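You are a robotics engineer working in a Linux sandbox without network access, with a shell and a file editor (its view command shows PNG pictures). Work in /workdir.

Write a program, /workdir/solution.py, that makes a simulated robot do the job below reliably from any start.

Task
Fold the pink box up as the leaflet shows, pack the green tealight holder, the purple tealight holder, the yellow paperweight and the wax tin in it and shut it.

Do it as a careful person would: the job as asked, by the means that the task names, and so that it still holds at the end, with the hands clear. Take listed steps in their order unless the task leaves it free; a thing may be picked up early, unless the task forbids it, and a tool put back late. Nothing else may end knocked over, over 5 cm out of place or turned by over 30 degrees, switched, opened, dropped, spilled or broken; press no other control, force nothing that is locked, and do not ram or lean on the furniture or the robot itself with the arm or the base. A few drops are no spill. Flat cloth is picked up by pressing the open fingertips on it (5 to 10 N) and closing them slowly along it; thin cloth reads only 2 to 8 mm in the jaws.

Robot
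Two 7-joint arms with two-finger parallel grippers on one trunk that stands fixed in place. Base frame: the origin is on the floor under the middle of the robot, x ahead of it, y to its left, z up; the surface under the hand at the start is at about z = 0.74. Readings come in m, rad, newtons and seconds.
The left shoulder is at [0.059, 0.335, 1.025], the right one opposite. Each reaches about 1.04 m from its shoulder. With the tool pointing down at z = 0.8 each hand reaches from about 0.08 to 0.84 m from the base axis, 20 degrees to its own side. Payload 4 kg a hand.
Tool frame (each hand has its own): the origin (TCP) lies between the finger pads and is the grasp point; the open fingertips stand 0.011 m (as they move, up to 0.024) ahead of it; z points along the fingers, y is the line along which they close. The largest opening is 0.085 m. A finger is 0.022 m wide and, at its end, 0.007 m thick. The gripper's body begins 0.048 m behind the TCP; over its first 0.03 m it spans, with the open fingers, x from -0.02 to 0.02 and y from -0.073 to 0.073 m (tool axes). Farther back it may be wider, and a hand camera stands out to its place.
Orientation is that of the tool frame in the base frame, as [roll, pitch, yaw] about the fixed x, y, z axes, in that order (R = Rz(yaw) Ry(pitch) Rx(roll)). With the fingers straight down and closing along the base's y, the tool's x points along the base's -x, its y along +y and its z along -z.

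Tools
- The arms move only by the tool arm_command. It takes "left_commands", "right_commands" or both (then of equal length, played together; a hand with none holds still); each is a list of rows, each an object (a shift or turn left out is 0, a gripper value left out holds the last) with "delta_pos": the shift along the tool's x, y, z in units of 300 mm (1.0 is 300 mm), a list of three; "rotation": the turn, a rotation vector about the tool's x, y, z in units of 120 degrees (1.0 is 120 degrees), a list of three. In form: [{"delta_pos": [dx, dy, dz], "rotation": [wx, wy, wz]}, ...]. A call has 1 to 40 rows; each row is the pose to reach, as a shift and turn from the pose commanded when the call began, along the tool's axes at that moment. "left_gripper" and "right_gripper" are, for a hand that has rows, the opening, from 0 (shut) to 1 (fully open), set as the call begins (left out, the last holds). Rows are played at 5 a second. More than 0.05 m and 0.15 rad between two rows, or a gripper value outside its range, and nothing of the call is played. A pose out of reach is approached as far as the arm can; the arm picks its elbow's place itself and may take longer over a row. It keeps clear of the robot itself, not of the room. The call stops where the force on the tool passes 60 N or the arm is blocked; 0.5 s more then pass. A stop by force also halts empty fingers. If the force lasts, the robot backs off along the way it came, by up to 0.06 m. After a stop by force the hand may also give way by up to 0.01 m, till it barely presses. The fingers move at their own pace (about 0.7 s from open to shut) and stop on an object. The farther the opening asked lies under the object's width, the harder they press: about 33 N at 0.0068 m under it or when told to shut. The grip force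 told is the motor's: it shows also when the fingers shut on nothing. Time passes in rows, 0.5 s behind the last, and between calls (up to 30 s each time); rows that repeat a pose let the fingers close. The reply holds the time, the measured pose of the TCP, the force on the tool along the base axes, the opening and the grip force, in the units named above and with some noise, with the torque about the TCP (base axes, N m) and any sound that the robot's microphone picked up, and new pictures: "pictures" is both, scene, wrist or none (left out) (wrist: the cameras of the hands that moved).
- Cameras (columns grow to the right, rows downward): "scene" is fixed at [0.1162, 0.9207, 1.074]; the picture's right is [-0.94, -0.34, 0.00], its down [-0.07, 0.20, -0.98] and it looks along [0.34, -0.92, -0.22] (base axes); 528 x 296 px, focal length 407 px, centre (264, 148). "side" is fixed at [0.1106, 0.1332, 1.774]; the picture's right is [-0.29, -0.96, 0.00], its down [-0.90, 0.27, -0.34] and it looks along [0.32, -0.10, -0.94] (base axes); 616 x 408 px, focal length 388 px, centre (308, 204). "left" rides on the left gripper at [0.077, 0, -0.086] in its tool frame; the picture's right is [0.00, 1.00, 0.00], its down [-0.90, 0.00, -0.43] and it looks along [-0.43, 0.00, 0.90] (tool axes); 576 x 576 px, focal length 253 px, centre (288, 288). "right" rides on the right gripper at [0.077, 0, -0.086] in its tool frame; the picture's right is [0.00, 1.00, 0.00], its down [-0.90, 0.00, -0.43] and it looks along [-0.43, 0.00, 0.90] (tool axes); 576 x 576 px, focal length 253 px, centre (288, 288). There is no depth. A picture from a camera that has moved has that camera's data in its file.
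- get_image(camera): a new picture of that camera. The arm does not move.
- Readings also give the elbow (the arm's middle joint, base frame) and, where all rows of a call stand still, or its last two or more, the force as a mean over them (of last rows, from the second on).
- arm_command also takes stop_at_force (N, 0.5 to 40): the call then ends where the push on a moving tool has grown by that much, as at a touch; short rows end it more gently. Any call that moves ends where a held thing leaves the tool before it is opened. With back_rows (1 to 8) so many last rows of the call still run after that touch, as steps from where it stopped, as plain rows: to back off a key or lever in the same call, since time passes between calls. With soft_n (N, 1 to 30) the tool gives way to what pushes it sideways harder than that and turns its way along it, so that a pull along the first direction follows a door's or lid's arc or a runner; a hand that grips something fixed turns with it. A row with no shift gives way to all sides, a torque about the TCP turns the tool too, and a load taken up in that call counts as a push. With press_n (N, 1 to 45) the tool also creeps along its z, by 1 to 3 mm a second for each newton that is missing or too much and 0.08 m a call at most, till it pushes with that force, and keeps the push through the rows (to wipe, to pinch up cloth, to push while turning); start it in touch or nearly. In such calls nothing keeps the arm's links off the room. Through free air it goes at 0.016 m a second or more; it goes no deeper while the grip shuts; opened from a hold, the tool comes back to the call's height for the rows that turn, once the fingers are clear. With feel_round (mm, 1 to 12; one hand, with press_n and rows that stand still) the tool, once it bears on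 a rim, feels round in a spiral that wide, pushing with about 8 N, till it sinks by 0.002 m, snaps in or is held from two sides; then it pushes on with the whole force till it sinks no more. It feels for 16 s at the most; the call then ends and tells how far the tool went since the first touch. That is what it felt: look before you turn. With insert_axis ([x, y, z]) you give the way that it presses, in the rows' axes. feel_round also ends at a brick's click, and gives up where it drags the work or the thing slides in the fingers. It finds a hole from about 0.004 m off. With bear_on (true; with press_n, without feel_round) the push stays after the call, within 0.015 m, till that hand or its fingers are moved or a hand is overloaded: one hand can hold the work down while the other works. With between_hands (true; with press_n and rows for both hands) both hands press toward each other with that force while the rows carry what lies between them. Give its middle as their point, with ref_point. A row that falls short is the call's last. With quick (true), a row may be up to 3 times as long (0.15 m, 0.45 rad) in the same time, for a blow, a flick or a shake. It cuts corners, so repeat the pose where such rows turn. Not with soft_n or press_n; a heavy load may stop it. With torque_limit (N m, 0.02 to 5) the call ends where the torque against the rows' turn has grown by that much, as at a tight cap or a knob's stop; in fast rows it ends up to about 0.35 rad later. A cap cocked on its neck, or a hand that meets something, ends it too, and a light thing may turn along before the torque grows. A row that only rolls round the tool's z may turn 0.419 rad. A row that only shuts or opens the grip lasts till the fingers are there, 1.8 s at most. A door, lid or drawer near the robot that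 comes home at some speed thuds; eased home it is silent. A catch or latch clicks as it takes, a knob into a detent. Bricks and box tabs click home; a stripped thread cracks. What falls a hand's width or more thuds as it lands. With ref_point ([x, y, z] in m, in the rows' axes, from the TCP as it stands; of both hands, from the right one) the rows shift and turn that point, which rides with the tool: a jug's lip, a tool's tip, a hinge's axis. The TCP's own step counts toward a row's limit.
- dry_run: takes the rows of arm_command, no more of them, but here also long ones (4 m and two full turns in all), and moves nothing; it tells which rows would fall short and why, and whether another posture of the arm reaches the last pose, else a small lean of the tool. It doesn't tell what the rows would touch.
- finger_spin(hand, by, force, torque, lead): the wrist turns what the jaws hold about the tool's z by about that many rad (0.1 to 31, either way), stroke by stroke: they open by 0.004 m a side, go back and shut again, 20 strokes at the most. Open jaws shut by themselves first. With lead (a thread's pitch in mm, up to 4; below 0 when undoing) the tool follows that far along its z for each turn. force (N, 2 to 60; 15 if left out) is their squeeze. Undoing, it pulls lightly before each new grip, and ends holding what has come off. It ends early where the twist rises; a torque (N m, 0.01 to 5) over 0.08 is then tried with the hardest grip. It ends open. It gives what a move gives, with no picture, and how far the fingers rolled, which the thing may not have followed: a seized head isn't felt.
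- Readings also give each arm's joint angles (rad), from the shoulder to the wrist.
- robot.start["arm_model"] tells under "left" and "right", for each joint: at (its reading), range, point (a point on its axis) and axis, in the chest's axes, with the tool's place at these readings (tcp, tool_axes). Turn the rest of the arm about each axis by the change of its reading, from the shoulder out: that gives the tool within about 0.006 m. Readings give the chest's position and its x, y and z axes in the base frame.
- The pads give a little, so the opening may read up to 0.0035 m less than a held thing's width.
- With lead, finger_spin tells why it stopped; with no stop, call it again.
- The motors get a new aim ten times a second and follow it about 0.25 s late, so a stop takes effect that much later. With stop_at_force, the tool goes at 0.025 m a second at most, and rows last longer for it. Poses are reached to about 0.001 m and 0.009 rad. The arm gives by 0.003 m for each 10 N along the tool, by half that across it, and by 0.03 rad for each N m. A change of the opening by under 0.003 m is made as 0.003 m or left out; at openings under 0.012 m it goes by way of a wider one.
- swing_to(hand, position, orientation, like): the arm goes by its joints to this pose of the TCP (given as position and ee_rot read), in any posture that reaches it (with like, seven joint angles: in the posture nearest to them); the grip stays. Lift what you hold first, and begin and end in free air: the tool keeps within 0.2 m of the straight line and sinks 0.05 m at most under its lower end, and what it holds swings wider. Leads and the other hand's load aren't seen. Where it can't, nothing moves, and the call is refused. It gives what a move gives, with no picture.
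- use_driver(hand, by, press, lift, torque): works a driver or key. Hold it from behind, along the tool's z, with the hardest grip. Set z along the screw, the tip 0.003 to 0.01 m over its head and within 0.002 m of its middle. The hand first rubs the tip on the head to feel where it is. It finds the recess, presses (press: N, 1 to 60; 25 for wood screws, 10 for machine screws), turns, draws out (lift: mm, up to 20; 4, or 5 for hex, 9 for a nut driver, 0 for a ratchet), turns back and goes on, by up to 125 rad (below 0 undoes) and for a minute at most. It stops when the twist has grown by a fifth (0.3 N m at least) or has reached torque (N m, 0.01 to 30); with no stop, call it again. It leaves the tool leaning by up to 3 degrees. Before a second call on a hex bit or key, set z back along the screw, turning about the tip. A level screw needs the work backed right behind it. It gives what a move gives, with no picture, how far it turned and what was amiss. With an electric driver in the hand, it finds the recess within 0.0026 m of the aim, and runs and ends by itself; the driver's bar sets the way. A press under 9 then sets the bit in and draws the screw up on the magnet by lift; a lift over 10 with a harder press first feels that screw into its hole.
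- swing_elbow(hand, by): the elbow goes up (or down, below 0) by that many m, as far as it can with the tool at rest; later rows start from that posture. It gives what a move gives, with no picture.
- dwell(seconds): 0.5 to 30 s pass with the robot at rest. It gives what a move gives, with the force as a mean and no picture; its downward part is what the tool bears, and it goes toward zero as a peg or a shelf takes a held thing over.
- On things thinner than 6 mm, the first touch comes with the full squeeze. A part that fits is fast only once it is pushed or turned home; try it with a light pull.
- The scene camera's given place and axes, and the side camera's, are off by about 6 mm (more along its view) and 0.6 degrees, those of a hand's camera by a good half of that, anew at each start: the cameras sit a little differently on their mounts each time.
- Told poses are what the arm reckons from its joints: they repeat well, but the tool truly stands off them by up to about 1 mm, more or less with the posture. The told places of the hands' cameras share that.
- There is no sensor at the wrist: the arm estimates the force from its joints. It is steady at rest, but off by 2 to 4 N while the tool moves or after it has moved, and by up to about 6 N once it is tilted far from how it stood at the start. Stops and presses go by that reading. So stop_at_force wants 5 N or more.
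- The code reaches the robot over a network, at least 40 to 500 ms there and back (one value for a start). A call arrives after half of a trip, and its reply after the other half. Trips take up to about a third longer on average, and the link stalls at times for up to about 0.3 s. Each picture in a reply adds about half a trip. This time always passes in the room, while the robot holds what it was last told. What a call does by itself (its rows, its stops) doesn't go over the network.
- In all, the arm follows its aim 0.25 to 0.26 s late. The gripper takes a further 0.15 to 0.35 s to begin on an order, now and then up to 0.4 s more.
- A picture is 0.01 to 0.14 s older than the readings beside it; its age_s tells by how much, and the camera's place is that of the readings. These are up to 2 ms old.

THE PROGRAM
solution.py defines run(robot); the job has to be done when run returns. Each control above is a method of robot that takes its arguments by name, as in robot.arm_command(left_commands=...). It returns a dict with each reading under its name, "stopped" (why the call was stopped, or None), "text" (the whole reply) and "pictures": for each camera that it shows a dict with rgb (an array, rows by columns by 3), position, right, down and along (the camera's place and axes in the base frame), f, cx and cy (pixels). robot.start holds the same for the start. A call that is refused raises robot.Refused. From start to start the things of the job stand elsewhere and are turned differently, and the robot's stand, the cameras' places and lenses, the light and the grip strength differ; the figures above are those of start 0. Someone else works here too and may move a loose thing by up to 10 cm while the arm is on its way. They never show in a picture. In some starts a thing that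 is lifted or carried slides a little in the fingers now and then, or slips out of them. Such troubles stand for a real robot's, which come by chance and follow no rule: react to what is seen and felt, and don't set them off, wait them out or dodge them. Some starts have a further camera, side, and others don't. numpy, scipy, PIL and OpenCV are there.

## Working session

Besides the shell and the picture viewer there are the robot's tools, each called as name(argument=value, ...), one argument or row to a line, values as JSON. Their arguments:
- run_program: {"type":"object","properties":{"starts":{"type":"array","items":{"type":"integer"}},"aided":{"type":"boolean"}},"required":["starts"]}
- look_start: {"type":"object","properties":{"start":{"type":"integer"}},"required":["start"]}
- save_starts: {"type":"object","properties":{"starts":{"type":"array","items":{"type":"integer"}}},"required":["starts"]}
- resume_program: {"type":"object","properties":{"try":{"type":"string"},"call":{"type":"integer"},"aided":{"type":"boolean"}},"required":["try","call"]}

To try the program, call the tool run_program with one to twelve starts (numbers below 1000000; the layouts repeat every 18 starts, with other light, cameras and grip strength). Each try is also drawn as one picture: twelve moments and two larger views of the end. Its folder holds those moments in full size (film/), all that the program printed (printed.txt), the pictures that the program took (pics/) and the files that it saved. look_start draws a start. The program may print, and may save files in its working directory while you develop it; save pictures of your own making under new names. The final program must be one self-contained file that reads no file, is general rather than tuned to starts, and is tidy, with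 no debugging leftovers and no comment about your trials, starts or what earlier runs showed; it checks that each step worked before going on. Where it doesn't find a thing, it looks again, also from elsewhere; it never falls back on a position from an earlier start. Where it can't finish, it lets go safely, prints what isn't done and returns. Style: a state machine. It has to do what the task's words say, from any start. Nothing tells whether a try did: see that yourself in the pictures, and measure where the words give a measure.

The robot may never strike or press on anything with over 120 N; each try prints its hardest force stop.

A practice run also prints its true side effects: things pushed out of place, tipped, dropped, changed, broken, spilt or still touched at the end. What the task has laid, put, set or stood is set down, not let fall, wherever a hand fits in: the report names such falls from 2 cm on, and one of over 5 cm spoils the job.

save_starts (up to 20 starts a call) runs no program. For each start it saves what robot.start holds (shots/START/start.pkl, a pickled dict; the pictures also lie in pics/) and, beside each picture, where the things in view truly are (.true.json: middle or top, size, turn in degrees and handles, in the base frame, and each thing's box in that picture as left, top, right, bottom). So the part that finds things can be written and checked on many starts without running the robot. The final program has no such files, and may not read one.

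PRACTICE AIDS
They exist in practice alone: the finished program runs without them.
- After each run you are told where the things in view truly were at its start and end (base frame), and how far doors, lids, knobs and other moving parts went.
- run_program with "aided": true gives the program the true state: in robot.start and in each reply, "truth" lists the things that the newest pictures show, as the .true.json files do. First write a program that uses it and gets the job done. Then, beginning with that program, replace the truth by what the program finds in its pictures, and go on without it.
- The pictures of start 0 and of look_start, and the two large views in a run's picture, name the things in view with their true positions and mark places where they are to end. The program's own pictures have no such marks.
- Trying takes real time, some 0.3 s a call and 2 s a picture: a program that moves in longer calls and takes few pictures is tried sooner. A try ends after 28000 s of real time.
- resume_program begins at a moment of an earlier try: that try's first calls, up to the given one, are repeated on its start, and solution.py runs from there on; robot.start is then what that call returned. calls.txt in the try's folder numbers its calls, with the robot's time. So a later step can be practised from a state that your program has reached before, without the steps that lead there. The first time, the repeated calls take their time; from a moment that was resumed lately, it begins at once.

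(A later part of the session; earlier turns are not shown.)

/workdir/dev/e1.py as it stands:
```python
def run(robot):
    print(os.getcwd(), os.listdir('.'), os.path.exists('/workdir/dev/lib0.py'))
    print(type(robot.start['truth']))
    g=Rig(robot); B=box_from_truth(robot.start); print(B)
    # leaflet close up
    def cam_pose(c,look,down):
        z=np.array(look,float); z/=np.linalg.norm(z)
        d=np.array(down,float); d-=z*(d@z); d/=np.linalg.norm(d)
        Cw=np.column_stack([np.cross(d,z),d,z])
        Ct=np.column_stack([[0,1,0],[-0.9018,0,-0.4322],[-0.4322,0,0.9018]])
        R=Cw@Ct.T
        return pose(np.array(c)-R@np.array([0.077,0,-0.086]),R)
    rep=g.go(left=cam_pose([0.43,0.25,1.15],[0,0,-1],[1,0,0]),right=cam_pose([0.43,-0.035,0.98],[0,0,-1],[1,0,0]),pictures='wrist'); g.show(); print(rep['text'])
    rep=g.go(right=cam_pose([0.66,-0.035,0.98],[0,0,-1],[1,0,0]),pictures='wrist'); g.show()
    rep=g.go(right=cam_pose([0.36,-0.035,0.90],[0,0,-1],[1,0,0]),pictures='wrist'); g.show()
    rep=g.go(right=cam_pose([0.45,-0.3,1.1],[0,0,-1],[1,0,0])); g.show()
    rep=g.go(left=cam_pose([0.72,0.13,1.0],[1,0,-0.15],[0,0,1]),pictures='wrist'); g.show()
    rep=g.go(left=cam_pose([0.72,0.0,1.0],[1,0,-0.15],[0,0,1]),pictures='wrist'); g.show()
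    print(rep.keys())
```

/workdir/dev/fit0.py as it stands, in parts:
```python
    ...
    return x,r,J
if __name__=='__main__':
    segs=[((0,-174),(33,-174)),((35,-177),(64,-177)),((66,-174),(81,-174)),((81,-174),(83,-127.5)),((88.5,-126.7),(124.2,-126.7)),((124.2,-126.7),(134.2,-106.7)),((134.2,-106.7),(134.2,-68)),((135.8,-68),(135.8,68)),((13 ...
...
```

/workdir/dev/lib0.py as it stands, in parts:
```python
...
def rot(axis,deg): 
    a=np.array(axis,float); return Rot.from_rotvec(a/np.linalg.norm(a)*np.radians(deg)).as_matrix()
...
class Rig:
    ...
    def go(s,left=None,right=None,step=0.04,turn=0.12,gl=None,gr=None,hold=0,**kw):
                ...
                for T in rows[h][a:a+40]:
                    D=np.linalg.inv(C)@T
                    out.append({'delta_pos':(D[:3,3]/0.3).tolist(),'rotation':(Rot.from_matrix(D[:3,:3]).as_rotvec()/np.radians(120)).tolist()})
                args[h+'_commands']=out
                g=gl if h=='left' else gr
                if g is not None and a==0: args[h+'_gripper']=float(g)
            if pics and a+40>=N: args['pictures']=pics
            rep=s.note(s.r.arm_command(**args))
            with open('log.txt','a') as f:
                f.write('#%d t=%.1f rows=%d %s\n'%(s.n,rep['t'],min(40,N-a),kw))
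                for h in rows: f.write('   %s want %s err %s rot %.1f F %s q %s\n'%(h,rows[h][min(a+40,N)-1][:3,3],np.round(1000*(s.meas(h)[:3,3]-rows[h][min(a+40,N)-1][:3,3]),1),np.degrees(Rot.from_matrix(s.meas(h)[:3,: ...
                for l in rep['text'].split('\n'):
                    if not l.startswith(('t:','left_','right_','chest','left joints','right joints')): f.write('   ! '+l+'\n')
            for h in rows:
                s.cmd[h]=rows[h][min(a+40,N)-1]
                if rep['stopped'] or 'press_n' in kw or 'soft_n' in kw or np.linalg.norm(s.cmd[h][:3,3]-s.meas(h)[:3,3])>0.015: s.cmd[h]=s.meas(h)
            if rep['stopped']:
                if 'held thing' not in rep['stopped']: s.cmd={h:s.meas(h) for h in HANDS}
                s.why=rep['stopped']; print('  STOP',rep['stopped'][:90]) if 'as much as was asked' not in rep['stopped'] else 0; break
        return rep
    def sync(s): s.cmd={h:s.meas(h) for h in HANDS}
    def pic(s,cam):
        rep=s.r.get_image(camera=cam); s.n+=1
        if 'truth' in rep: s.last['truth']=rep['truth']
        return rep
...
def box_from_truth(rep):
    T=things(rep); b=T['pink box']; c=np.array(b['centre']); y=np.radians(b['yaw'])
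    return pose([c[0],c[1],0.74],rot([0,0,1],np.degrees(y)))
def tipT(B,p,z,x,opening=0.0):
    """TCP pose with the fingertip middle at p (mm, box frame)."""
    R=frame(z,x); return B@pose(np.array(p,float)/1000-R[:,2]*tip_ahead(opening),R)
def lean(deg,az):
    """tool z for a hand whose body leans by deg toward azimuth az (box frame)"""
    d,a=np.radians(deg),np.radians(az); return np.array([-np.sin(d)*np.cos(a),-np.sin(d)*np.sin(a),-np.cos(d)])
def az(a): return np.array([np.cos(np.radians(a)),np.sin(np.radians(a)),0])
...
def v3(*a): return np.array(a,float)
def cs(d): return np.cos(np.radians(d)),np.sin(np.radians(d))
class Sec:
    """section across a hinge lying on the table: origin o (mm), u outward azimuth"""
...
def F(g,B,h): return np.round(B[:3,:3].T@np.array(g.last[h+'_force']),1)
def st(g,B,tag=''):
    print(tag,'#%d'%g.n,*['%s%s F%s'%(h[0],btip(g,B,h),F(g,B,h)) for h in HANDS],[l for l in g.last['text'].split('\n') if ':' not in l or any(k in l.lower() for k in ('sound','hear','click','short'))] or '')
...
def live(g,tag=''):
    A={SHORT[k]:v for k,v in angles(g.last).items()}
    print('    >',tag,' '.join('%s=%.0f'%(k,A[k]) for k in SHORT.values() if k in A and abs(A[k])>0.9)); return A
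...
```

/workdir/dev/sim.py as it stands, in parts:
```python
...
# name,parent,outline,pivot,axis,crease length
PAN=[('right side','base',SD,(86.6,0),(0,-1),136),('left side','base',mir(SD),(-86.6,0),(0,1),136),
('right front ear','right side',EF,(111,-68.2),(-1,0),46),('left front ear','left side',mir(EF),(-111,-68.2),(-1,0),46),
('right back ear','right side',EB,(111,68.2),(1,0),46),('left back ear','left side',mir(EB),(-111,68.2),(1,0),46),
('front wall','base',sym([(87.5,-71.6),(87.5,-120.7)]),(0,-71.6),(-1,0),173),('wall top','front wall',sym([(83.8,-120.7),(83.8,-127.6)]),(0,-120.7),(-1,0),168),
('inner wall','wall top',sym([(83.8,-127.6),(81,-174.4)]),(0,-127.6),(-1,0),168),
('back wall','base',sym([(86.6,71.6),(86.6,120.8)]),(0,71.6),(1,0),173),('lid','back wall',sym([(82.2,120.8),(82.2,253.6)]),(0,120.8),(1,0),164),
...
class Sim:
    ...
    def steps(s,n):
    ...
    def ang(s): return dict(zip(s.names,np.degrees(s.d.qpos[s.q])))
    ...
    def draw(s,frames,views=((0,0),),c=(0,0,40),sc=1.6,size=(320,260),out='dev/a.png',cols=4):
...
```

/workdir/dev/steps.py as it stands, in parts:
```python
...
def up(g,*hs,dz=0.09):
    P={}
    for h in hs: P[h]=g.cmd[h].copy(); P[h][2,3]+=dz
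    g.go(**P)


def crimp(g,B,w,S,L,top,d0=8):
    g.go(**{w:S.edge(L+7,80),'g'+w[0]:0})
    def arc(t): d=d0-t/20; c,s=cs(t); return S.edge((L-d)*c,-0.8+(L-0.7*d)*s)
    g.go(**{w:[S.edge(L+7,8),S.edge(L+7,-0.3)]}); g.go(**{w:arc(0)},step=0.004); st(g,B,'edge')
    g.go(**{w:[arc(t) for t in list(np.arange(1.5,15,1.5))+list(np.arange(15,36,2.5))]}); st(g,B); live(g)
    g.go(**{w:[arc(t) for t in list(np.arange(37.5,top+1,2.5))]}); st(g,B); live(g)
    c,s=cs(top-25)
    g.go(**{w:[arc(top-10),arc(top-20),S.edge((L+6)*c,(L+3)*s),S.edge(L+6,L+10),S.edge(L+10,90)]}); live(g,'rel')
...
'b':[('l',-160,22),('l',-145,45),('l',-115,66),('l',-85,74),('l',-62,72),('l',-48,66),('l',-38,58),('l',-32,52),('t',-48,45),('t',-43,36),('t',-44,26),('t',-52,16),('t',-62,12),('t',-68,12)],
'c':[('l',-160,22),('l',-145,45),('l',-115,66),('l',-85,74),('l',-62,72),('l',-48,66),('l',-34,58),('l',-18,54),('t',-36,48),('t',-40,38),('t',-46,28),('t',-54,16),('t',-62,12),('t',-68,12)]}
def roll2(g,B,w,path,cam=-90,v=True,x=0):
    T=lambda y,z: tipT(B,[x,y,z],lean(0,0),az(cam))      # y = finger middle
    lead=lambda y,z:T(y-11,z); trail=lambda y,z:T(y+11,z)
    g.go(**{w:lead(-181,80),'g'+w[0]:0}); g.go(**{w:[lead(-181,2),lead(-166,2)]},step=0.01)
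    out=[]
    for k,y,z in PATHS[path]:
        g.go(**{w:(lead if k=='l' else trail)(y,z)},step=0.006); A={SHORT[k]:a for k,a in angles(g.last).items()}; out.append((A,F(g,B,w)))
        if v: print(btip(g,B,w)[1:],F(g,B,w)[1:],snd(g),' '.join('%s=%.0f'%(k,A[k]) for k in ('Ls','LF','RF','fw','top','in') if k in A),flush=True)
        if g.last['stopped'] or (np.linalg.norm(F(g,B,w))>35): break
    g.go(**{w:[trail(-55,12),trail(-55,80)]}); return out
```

View /workdir/dev/a.png

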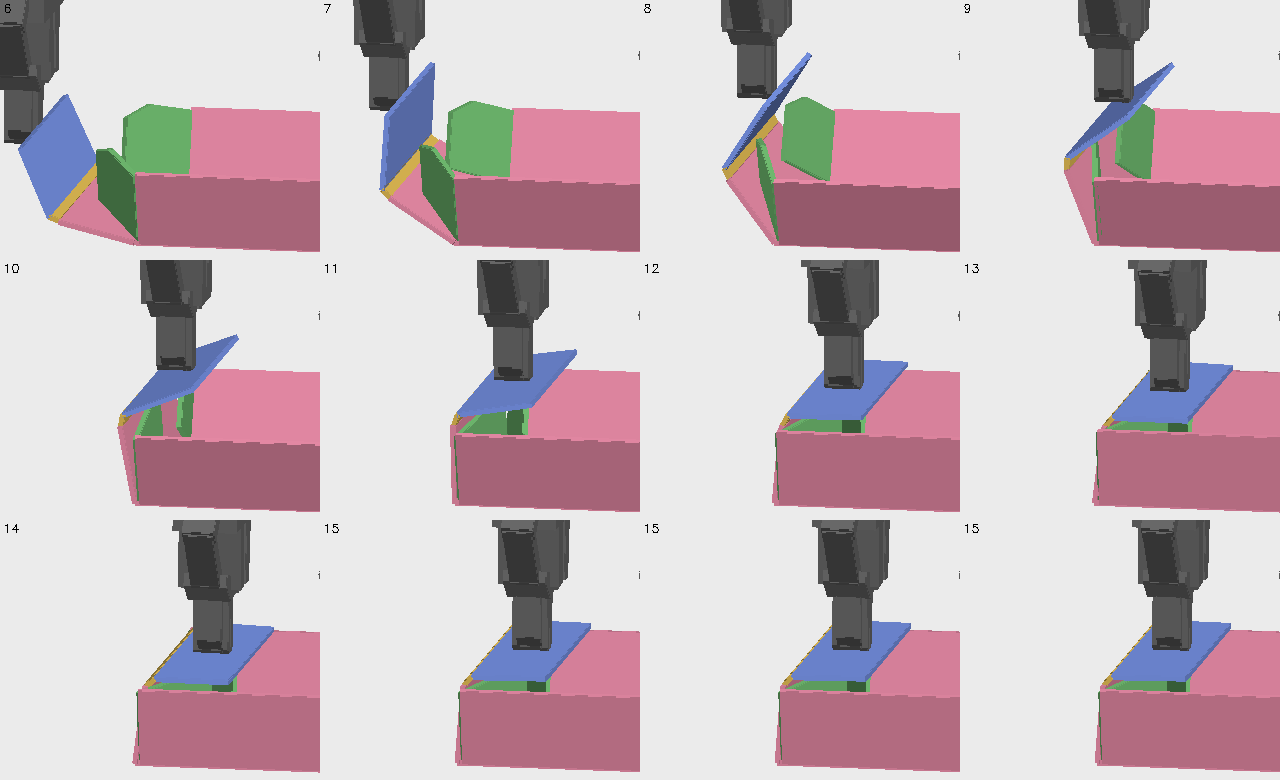

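```bash
cd /workdir && cat >> dev/steps.py <<'E'
def stand(g,B,h,cam=90,l=6,v=False,press=9):
    def T(a,b):
        a=v3(a[0],70,a[1]); b=v3(-b[0],70,b[1]); y=(a-b); w=np.linalg.norm(y); y/=w
        z=rot([1,0,0],-l)@np.cross(y,[0,-1,0]); op=min(w-4.2,85.3)
        return tipT(B,(a+b)/2,z,az(cam),op/1000),op/85.3
    def at(th,rho=51):
        c,s=cs(th); hgt=37.4+(57-rho)*0.48; return v3(86.6+hgt*c-rho*s,1.5+hgt*s+rho*c)
    def other(a,zb): return v3(np.sqrt(89.5**2-(zb-a[1])**2)-a[0],zb)
    G='g'+h[0]; a=at(70)+[0,6]
    g.go(**{h:T(a+[0,40],other(a,64)+[0,40])[0],G:1})
    P=[T(a,other(a,66))[0]]+[T(at(t),other(at(t),63))[0] for t in range(70,91,5)]
    g.go(**{h:P},step=0.008); v and (st(g,B),live(g))
    a=at(90)
    for t in (70,75,80,85,90):
        p,o=T(a,at(t)); g.go(**{h:p,G:o},step=0.004); v and (print(round(g.last[h+'_opening']*1000),F(g,B,h),end=''),live(g))
    p,o=T(a-[0,press],a-[0,press]); g.go(**{h:p},step=0.004); v and (print(round(g.last[h+'_opening']*1000),F(g,B,h),end=''),live(g))
E
cat > dev/t1.py <<'E'
import sys,os; sys.path.insert(0,'dev')
from sim import *
exec(open('dev/lib0.py').read().replace("'log.txt'","'/dev/null'").replace("print('  STOP'","0 and print('  STOP'")); exec(open('dev/steps.py').read())
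def trial(a,v=False):
    off,path,mu,mp=a
    s=Sim(peaks={**{n:(133 if 'side' in n else 162) for n,*_ in PAN[:6]},'wall top':45},mu_cc=mu,mu_p=mp,mu_f=mp,off=off)
    g=Rig(s); B=box_from_truth(s.start)
    g.go(left=tipT(B,[-60,-170,120],lean(0,0),az(-90)))
    stand(g,B,'right',v=v); n=len(s.film); A=s.ang()
    o=roll2(g,B,'left',path,-90,v)
    if v: s.draw(np.minimum(len(s.film)-1,n+np.array([-7,-5,-3,-1,6,8,9,10,11,12,13,15])),views=((40,12),),c=(0,0,55),sc=1.3)
    return '%s%3d/%2d/%d,%d'%('+' if s.d.eq_active[-1] else '-',max(x[0]['LF'] for x in o),max(np.linalg.norm(x[1]) for x in o[:13]),A['left side'],A['right side'])
if __name__=='__main__':
    print(trial(((0,0,0),'b',1.,.8),True))
    from multiprocessing import Pool
    P=Pool(2)
    for off in ((0,0,0),(3,3,0),(-3,-3,0)):
        print(off,*[p+':'+' '.join(P.map(trial,[(off,p,*mu) for mu in ((.6,.6),(1.,1.))])) for p in 'abc'])
E
time python3 dev/t1.py
```

```text
 #3 l[ -60.  -170.   133.1] F[0. 0. 0.] r[-8.  70.  53.3] F[-0.2  0.   2. ] 
    >  Ls=70 Rs=90 LF=87 RF=87 LB=87 RB=87 top=20
85 [-0.4  0.   1.8]    >  Ls=70 Rs=90 LF=87 RF=87 LB=87 RB=87 top=20
80 [-0.8  0.1  2.1]    >  Ls=74 Rs=90 LF=87 RF=87 LB=87 RB=87 top=20
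75 [-0.5  0.1  2.5]    >  Ls=79 Rs=89 LF=87 RF=87 LB=87 RB=87 top=20
70 [-0.3  0.1  2.8]    >  Ls=84 Rs=89 LF=87 RF=87 LB=87 RB=87 top=20
66 [0.2 0.2 3.1]    >  Ls=89 Rs=88 LF=87 RF=87 LB=87 RB=87 top=20
67 [-0.3  1.1 14.4]    >  Ls=90 Rs=90 LF=87 RF=87 LB=86 RB=86 top=20
[-172.7   22.2] [-3.1  0.5]  Ls=90 LF=87 RF=87 fw=4 top=33 in=5
[-157.9   45.3] [-3.7  0.6]  Ls=90 LF=87 RF=87 fw=9 top=43 in=8
[-127.5   66.3] [-2.8  0.6]  Ls=90 LF=88 RF=88 fw=25 top=55 in=7
[-97.6  75.2] [-2.9  2.4]  Ls=90 LF=89 RF=89 fw=54 top=53 in=6
[-74.   74.2] [-2.   4.2]  Ls=90 LF=89 RF=89 fw=71 top=58 in=7
[-59.5  68.6] [-0.9  5. ]  Ls=90 LF=89 RF=89 fw=81 top=62 in=8
[-49.1  60.6] [-0.2  4.9]  Ls=90 LF=90 RF=90 fw=89 top=70 in=8
[-44.6  54.2] [-2.9  4.3]  Ls=90 LF=90 RF=90 fw=91 top=79 in=8
[-39.5  49.7] [-4.3  8.9]  Ls=90 LF=90 RF=90 fw=91 top=91 in=6
[-32.8  41. ] [-1.3  9.4]  Ls=90 LF=90 RF=90 fw=91 top=98 in=19
[-32.2  29.6] [1.7 6.8]  Ls=90 LF=90 RF=90 fw=90 top=97 in=40
[-39.2  18.5] [3.3 4.7]  Ls=90 LF=90 RF=90 fw=90 top=96 in=63
[-48.7  13.8] [4.3 3.4]  Ls=90 LF=90 RF=90 fw=89 top=96 in=80
[-51.8  14. ] [9.9 3.8] ['sound: click'] Ls=90 LF=90 RF=90 fw=89 top=90 in=88
+ 90/ 9/90,90
(0, 0, 0) a:+ 90/ 7/90,90 + 90/ 9/90,90 b:+ 90/ 8/90,90 + 90/11/90,90 c:+ 90/ 6/90,90 + 90/ 7/90,90
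(3, 3, 0) a:+ 90/ 7/90,90 + 90/ 8/90,90 b:+ 90/ 8/90,90 + 90/10/90,90 c:+ 90/ 6/90,90 + 90/ 6/90,90
(-3, -3, 0) a:+ 90/ 8/90,90 + 90/10/90,90 b:+ 90/10/90,90 + 90/13/90,90 c:+ 90/ 7/90,90 + 90/ 8/90,90
real	0m52.148s
user	1m33.410s
sys	0m0.216s
```

```bash
cd /workdir && cat > dev/e5.py <<'E'
def run(robot):
    g=Rig(robot); up(g,'right'); g.sync(); B=box_from_truth(g.pic('side'))
    g.go(left=tipT(B,[-60,-170,120],lean(0,0),az(-90)),right=tipT(B,[0,20,110],lean(0,0),az(180)))
    H=lambda z:tipT(B,[0,20,z],lean(8,90),az(90)); g.go(right=H(100)); g.go(right=H(6)); g.go(right=H(-10),step=.004,hold=1)
    crimp(g,B,'left',Sec(B,(0,-124),-90,False,-0.5),49,50)
    g.go(right=H(100)); B=box_from_truth(g.pic('side')); print(B[:2,3])
    stand(g,B,'right',v=True)
    roll2(g,B,'left','c',-90,True); ang(g,'end',('side','left'))
    up(g,'right'); ang(g,'end',('side','left'))
E
sed -i "s/('t',-62,12),('t',-68,12)\]}/('t',-62,12),('t',-66,12),('t',-70,12),('t',-74,12)]}/; s/if g.last\['stopped'\] or (np/if 'click' in g.last['text'] or g.last['stopped'] or (np/" dev/steps.py
cat dev/lib0.py dev/steps.py dev/e5.py > solution.py
```

```text
(no output)
```

resume_program(
  try="014_start7",
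  call=58,
  aided=true,
)

```text
start 7: the program ran to its end; ended at 201 s after 46 calls; force stops 0; side effects: none; picture: runs/021_start7/film.png
truly, at the start (base frame, m): pink box middle [0.427, 0.036, 0.741], turned -103.0 degrees; green tealight holder middle [0.514, 0.244, 0.751], turned 124.0 degrees; pink box inside top [0.429, 0.035, 0.743], turned -103.0 degrees; purple tealight holder middle [0.476, -0.268, 0.751], turned -67.0 degrees; yellow paperweight middle [0.383, -0.204, 0.749], turned 157.0 degrees; wax tin middle [0.367, 0.279, 0.749], turned -1.0 degrees; pink box right back ear middle [0.495, -0.094, 0.741], turned to 0.0 degrees (shut 90.0, open 0.0); pink box right lid wing middle [0.59, -0.106, 0.741], turned to 0.0 degrees (shut 90.0, open 0.0); pink box left side middle [0.453, 0.144, 0.741], turned to 0.0 degrees (shut 90.0, open 0.0); pink box left front ear middle [0.358, 0.166, 0.741], turned to -0.0 degrees (shut 90.0, open 0.0); pink box left back ear middle [0.546, 0.122, 0.741], turned to 0.0 degrees (shut 90.0, open 0.0); pink box right side middle [0.402, -0.073, 0.741], turned to 0.0 degrees (shut 90.0, open 0.0); pink box back wall middle [0.521, 0.014, 0.741], turned to -0.0 degrees (shut 90.0, open 0.0); pink box lid middle [0.61, -0.007, 0.741], turned to 0.0 degrees (shut 90.0, open 0.0); pink box left lid wing middle [0.635, 0.09, 0.741], turned to 0.0 degrees (shut 90.0, open 0.0); pink box lid flap middle [0.694, -0.027, 0.741], turned to 0.0 degrees (shut 90.0, open 0.0)
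truly, at the end (base frame, m): pink box middle [0.492, 0.023, 0.742], turned -97.0 degrees; green tealight holder middle [0.514, 0.244, 0.751], turned 124.0 degrees; pink box inside top [0.494, 0.023, 0.743], turned -97.0 degrees; purple tealight holder middle [0.476, -0.268, 0.751], turned -67.0 degrees; yellow paperweight middle [0.383, -0.204, 0.749], turned 157.0 degrees; wax tin middle [0.367, 0.279, 0.749], turned -1.0 degrees; pink box left front ear middle [0.431, 0.098, 0.775], turned to 87.0 degrees (shut 90.0, open 0.0); pink box front wall middle [0.397, 0.035, 0.742], turned to -0.5 degrees (shut 90.0, open 0.0); pink box wall top middle [0.369, 0.039, 0.742], turned to 7.6 degrees (shut 90.0, open 0.0); pink box right front ear middle [0.414, -0.035, 0.775], turned to 86.3 degrees (shut 90.0, open 0.0); pink box inner wall middle [0.342, 0.042, 0.746], turned to 1.8 degrees (shut 90.0, open 0.0); pink box left back ear middle [0.57, 0.083, 0.774], turned to 86.6 degrees (shut 90.0, open 0.0); pink box right back ear middle [0.553, -0.054, 0.774], turned to 86.8 degrees (shut 90.0, open 0.0); pink box left side middle [0.504, 0.117, 0.765], turned to 70.5 degrees (shut 90.0, open 0.0); pink box right side middle [0.48, -0.071, 0.765], turned to 69.6 degrees (shut 90.0, open 0.0); pink box back wall middle [0.588, 0.011, 0.742], turned to 0.3 degrees (shut 90.0, open 0.0)
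truly, parts that move: pink box right back ear turns from 90 (shut) to 0 (open) degrees: 0 at the start, 0 to 88.3 on the way, 86.8 at the end; pink box right lid wing turns from 90 (shut) to 0 (open) degrees: 0 at the start, 0 to 0 on the way, 0 at the end; pink box left side turns from 90 (shut) to 0 (open) degrees: 0 at the start, 0 to 92 on the way, 70.5 at the end; pink box left front ear turns from 90 (shut) to 0 (open) degrees: -0 at the start, -0 to 87.5 on the way, 87 at the end; pink box left back ear turns from 90 (shut) to 0 (open) degrees: 0 at the start, 0 to 127.3 on the way, 86.6 at the end; pink box right side turns from 90 (shut) to 0 (open) degrees: 0 at the start, 0 to 89.7 on the way, 69.6 at the end; pink box back wall turns from 90 (shut) to 0 (open) degrees: -0 at the start, -0 to 5.9 on the way, 0.3 at the end; pink box lid turns from 90 (shut) to 0 (open) degrees: 0 at the start, -0.1 to 0 on the way, -0 at the end
edge #9 l[  -0.3 -181.7   -0.4] F[ -0.7 -10.2   4.9] r[-2.1 22.4  3.7] F[ 5.4 -2.6 22.8] 
 #10 l[  -1.1 -176.2   24.2] F[  0.6 -11.    1.8] r[-3.  24.2  3.8] F[ 3.   0.1 21.3] 
    >  Ls=70 Rs=70 LF=87 RF=87 LB=86 RB=88 fw=5 top=9 in=8
 #11 l[  -1.1 -168.2   33.7] F[ -0.6 -10.    2.9] r[-3.  24.9  3.8] F[ 2.6  0.8 20.9] 
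    >  Ls=70 Rs=70 LF=87 RF=87 LB=86 RB=88 top=24 in=16
    > rel Ls=70 Rs=70 LF=87 RF=87 LB=86 RB=88 top=8 in=2
[0.434 0.037]
 #16 l[  -3.1 -197.2   89.3] F[ 0.4 -0.2 -0.5] r[-8.8 69.9 52.1] F[ 2.9 -1.4  2.3] 
    >  Ls=70 Rs=90 LF=87 LB=86 RB=88 top=8 in=2
85 [ 1.2 -0.9  1.9]    >  Ls=70 Rs=87 LF=87 LB=86 RB=87 top=8 in=2
80 [ 2.9 -0.9  3.7]    >  Ls=73 Rs=85 LF=87 LB=86 RB=87 top=8 in=2
75 [2.9 0.5 4. ]    >  Ls=79 Rs=80 LF=87 LB=85 RB=87 top=8 in=2
71 [2.9 0.4 3.5]    >  Ls=85 Rs=78 LF=87 LB=86 RB=86 top=8 in=2
67 [ 2.5 -0.4  2.8]    >  Ls=92 Rs=70 LF=87 LB=86 RB=86 top=8 in=2
69 [ 2.1 -1.7  4.6]    >  Ls=92 Rs=70 LF=87 LB=86 RB=86 top=8 in=2
[-171.2   22.5] [-2.4 -1.3]  Ls=92 LF=87 RF=87 fw=4 top=11 in=4
[-155.5   45.1] [-1.8 -2.1]  Ls=92 LF=87 RF=87 fw=9 top=15 in=7
[-125.6   65.9] [-2.3 -1.5]  Ls=92 LF=88 RF=87 fw=14 top=19 in=9
[-95.4  74.5] [-0.6 -0.7]  Ls=70 LF=87 RF=86 fw=-0 top=8 in=2
[-72.7  72.3] [ 0.5 -0.5]  Ls=70 LF=87 RF=86 fw=-0 top=8 in=2
[-59.5  67.2] [0.4 0.2]  Ls=70 LF=87 RF=86 fw=-0 top=8 in=2
[-44.9  58.8] [-0.3 -0.4]  Ls=70 LF=87 RF=86 fw=-0 top=8 in=2
[-28.7  54.6] [ 0.8 -0.4]  Ls=70 LF=87 RF=86 fw=-0 top=8 in=2
[-24.9  48.9] [ 0.5 -0.7]  Ls=70 LF=87 RF=86 fw=-0 top=8 in=2
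[-29.1  38.9] [ 0.  -0.6]  Ls=70 LF=87 RF=86 fw=-0 top=8 in=2
[-35.1  28.7] [-0.1  0.1]  Ls=70 LF=87 RF=86 fw=-0 top=8 in=2
[-43.6  16.1] [ 0.9 -0.2]  Ls=70 LF=87 RF=86 fw=-0 top=8 in=2
[-50.9  12.6] [ 1.1 -1.5]  Ls=70 LF=87 RF=86 fw=-0 top=8 in=2
[-55.   12.5] [ 0.8 -1.5]  Ls=70 LF=87 RF=86 fw=-0 top=8 in=2
[-58.8  12.7] [0.6 0.2]  Ls=70 LF=87 RF=86 fw=-0 top=8 in=2
[-62.5  12.6] [0.7 0.1]  Ls=70 LF=87 RF=86 fw=-0 top=8 in=2
   >> end #43 Ls=70 Rs=70 LF=87 RF=86 LB=87 RB=87 top=8 in=2 ([0.492, 0.023, 0.742], -97.0, 0)
   >> end #46 Ls=70 Rs=70 LF=87 RF=86 LB=87 RB=87 top=8 in=2 ([0.492, 0.023, 0.742], -97.0, 0)
```

```bash
cd /workdir; ls; ls dev; cat dev/lib0.py
```

```text
dev
pics
runs
shots
solution.py
start0
a.png
b.png
e1.py
e2.py
e3.py
e4.py
e5.py
e6.py
fit0.py
fit1.py
lib0.py
m.py
rect.py
side0.png
side1.png
sim.py
steps.py
t1.py
t2.py
import numpy as np, json, pickle, os, time
from scipy.spatial.transform import Rotation as Rot
np.set_printoptions(precision=4, suppress=True, linewidth=200)
HANDS=('left','right')
def rot(axis,deg): 
    a=np.array(axis,float); return Rot.from_rotvec(a/np.linalg.norm(a)*np.radians(deg)).as_matrix()
def pose(p,R):
    T=np.eye(4); T[:3,:3]=R; T[:3,3]=p; return T
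def frame(z,x):
    z=np.array(z,float); z/=np.linalg.norm(z); x=np.array(x,float); x=x-z*(x@z); x/=np.linalg.norm(x)
    return np.column_stack([x,np.cross(z,x),z])
def tip_ahead(opening):
    y=0.037-(0.0853-opening)/2
    return 0.011+np.sqrt(0.0575**2-y*y)-0.044
def interp(A,B,t):
    w=Rot.from_matrix(A[:3,:3].T@B[:3,:3]).as_rotvec()
    return pose(A[:3,3]*(1-t)+B[:3,3]*t, A[:3,:3]@Rot.from_rotvec(w*t).as_matrix())
class Rig:
    def __init__(s,robot):
        s.r=robot; s.last=robot.start if 'left_position' in robot.start else {**robot.dwell(seconds=0.5),**robot.start}; s.cmd={h:s.meas(h) for h in HANDS}; s.n=0
    def meas(s,h):
        return pose(s.last[h+'_position'],Rot.from_euler('xyz',s.last[h+'_ee_rot']).as_matrix())
    def note(s,rep):
        old=s.last; s.last=dict(old); s.last.update(rep); s.n+=1; return rep
    def go(s,left=None,right=None,step=0.04,turn=0.12,gl=None,gr=None,hold=0,**kw):
        paths={h:p for h,p in (('left',left),('right',right)) if p is not None}
        paths={h:([p] if isinstance(p,np.ndarray) else list(p)) for h,p in paths.items()}
        m=max(len(p) for p in paths.values())
        for h in paths: paths[h]=[s.cmd[h]]+paths[h]+[paths[h][-1]]*(m-len(paths[h]))
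        rows={h:[] for h in paths}
        for i in range(m):
            n=1
            for h,p in paths.items():
                d=np.linalg.norm(p[i+1][:3,3]-p[i][:3,3]); a=Rot.from_matrix(p[i][:3,:3].T@p[i+1][:3,:3]).magnitude()
                n=max(n,int(np.ceil(d/step-1e-6)),int(np.ceil(a/turn-1e-6)))
            for h,p in paths.items(): rows[h]+=[interp(p[i],p[i+1],(k+1)/n) for k in range(n)]
        for h in rows: rows[h]+=[rows[h][-1]]*hold
        N=len(next(iter(rows.values()))); pics=kw.pop('pictures',None)
        for a in range(0,N,40):
            args=dict(kw)
            for h in rows:
                C=s.cmd[h]; out=[]
                for T in rows[h][a:a+40]:
                    D=np.linalg.inv(C)@T
                    out.append({'delta_pos':(D[:3,3]/0.3).tolist(),'rotation':(Rot.from_matrix(D[:3,:3]).as_rotvec()/np.radians(120)).tolist()})
                args[h+'_commands']=out
                g=gl if h=='left' else gr
                if g is not None and a==0: args[h+'_gripper']=float(g)
            if pics and a+40>=N: args['pictures']=pics
            rep=s.note(s.r.arm_command(**args))
            with open('log.txt','a') as f:
                f.write('#%d t=%.1f rows=%d %s\n'%(s.n,rep['t'],min(40,N-a),kw))
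                for h in rows: f.write('   %s want %s err %s rot %.1f F %s q %s\n'%(h,rows[h][min(a+40,N)-1][:3,3],np.round(1000*(s.meas(h)[:3,3]-rows[h][min(a+40,N)-1][:3,3]),1),np.degrees(Rot.from_matrix(s.meas(h)[:3,:3].T@rows[h][min(a+40,N)-1][:3,:3]).magnitude()),rep[h+'_force'],rep[h+'_joint angles']))
                for l in rep['text'].split('\n'):
                    if not l.startswith(('t:','left_','right_','chest','left joints','right joints')): f.write('   ! '+l+'\n')
            for h in rows:
                s.cmd[h]=rows[h][min(a+40,N)-1]
                if rep['stopped'] or 'press_n' in kw or 'soft_n' in kw or np.linalg.norm(s.cmd[h][:3,3]-s.meas(h)[:3,3])>0.015: s.cmd[h]=s.meas(h)
            if rep['stopped']:
                if 'held thing' not in rep['stopped']: s.cmd={h:s.meas(h) for h in HANDS}
                s.why=rep['stopped']; print('  STOP',rep['stopped'][:90]) if 'as much as was asked' not in rep['stopped'] else 0; break
        return rep
    def sync(s): s.cmd={h:s.meas(h) for h in HANDS}
    def pic(s,cam):
        rep=s.r.get_image(camera=cam); s.n+=1
        if 'truth' in rep: s.last['truth']=rep['truth']
        return rep
    def show(s,tag=''):
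        print(tag,'#%d t=%.1f'%(s.n,s.last['t']),*['%s p%s e%s F%s o%.4f'%(h[0],np.array(s.last[h+'_position']),np.round((s.meas(h)[:3,3]-s.cmd[h][:3,3])*1000,1),np.round(s.last[h+'_force'],1),s.last[h+'_opening']) for h in HANDS])
def things(rep):
    t=rep['truth']; t=t['things'] if isinstance(t,dict) else t
    return {x['name']:x for x in t}
def angles(rep):
    return {n[9:]:t['now'] for n,t in things(rep).items() if 'now' in t}
def box_from_truth(rep):
    T=things(rep); b=T['pink box']; c=np.array(b['centre']); y=np.radians(b['yaw'])
    return pose([c[0],c[1],0.74],rot([0,0,1],np.degrees(y)))
def tipT(B,p,z,x,opening=0.0):
    """TCP pose with the fingertip middle at p (mm, box frame)."""
    R=frame(z,x); return B@pose(np.array(p,float)/1000-R[:,2]*tip_ahead(opening),R)
def lean(deg,az):
    """tool z for a hand whose body leans by deg toward azimuth az (box frame)"""
    d,a=np.radians(deg),np.radians(az); return np.array([-np.sin(d)*np.cos(a),-np.sin(d)*np.sin(a),-np.cos(d)])
def az(a): return np.array([np.cos(np.radians(a)),np.sin(np.radians(a)),0])
def tell(g,tag,cam='side',keys=None):
    rep=g.pic(cam); A=angles(rep); T=things(rep)
    b=T.get('pink box',{})
    print('   >>',tag,'#%d'%g.n,{k:v for k,v in A.items() if abs(v)>0.6},b.get('centre'),b.get('yaw'),b.get('tilt'))
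    return A
def btip(g,B,h):
    T=np.linalg.inv(B)@g.meas(h); return np.round((T[:3,3]+T[:3,2]*tip_ahead(g.last[h+'_opening']))*1000,1)
def bshow(g,B,tag=''):
    print(tag,'#%d t=%.1f'%(g.n,g.last['t']),*['%s tip%s F%s o%.1f'%(h[0],btip(g,B,h),np.round(B[:3,:3].T@np.array(g.last[h+'_force']),1),1000*g.last[h+'_opening']) for h in HANDS],*[l for l in g.last['text'].split('\n') if 'sound' in l.lower() or 'hear' in l.lower()])
def v3(*a): return np.array(a,float)
def cs(d): return np.cos(np.radians(d)),np.sin(np.radians(d))
class Sec:
    """section across a hinge lying on the table: origin o (mm), u outward azimuth"""
    def __init__(s,B,o,uaz,cam_in=True,z0=0): s.B=B; s.o=v3(o[0],o[1],z0); s.a=uaz; s.u=az(uaz); s.cam=cam_in
    def edge(s,u,w,l=0):
        c,sn=cs(l); n=-c*s.u+sn*v3(0,0,1)
        return tipT(s.B,s.o+u*s.u+v3(0,0,w)-11*n,lean(l,s.a),n if s.cam else -n)
def corner(th,L):
    c,s=cs(th); return L*c+1.5*s,1.5+L*s-1.5*c
def F(g,B,h): return np.round(B[:3,:3].T@np.array(g.last[h+'_force']),1)
def st(g,B,tag=''):
    print(tag,'#%d'%g.n,*['%s%s F%s'%(h[0],btip(g,B,h),F(g,B,h)) for h in HANDS],[l for l in g.last['text'].split('\n') if ':' not in l or any(k in l.lower() for k in ('sound','hear','click','short'))] or '')
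SHORT={'left side':'Ls','right side':'Rs','left front ear':'LF','right front ear':'RF','left back ear':'LB','right back ear':'RB','front wall':'fw','wall top':'top','inner wall':'in','back wall':'bw','lid':'lid','lid flap':'flap','left lid wing':'Lw','right lid wing':'Rw'}
def ang(g,tag='',cams=('side',),only=None):
    A={};b=None
    for c in cams:
        rep=g.pic(c); A.update(angles(rep)); b=things(rep).get('pink box',b)
    A={SHORT[k]:v for k,v in A.items()}
    print('   >>',tag,'#%d'%g.n,' '.join('%s=%.0f'%(k,A[k]) for k in SHORT.values() if k in A and abs(A[k])>0.9 and (only is None or k in only)),b and (b['centre'],b['yaw'],b['tilt']))
    return A
def touch(g,B,h,Tf,z_from,z_to,f=6):
    g.go(**{h:Tf(z_from)}); g.go(**{h:Tf(z_to)},stop_at_force=f); return btip(g,B,h)[2]
def live(g,tag=''):
    A={SHORT[k]:v for k,v in angles(g.last).items()}
    print('    >',tag,' '.join('%s=%.0f'%(k,A[k]) for k in SHORT.values() if k in A and abs(A[k])>0.9)); return A
def snd(g): return [l for l in g.last['text'].split('\n') if not l.startswith(('t:','left_','right_','chest','left joints','right joints'))] or ''
```

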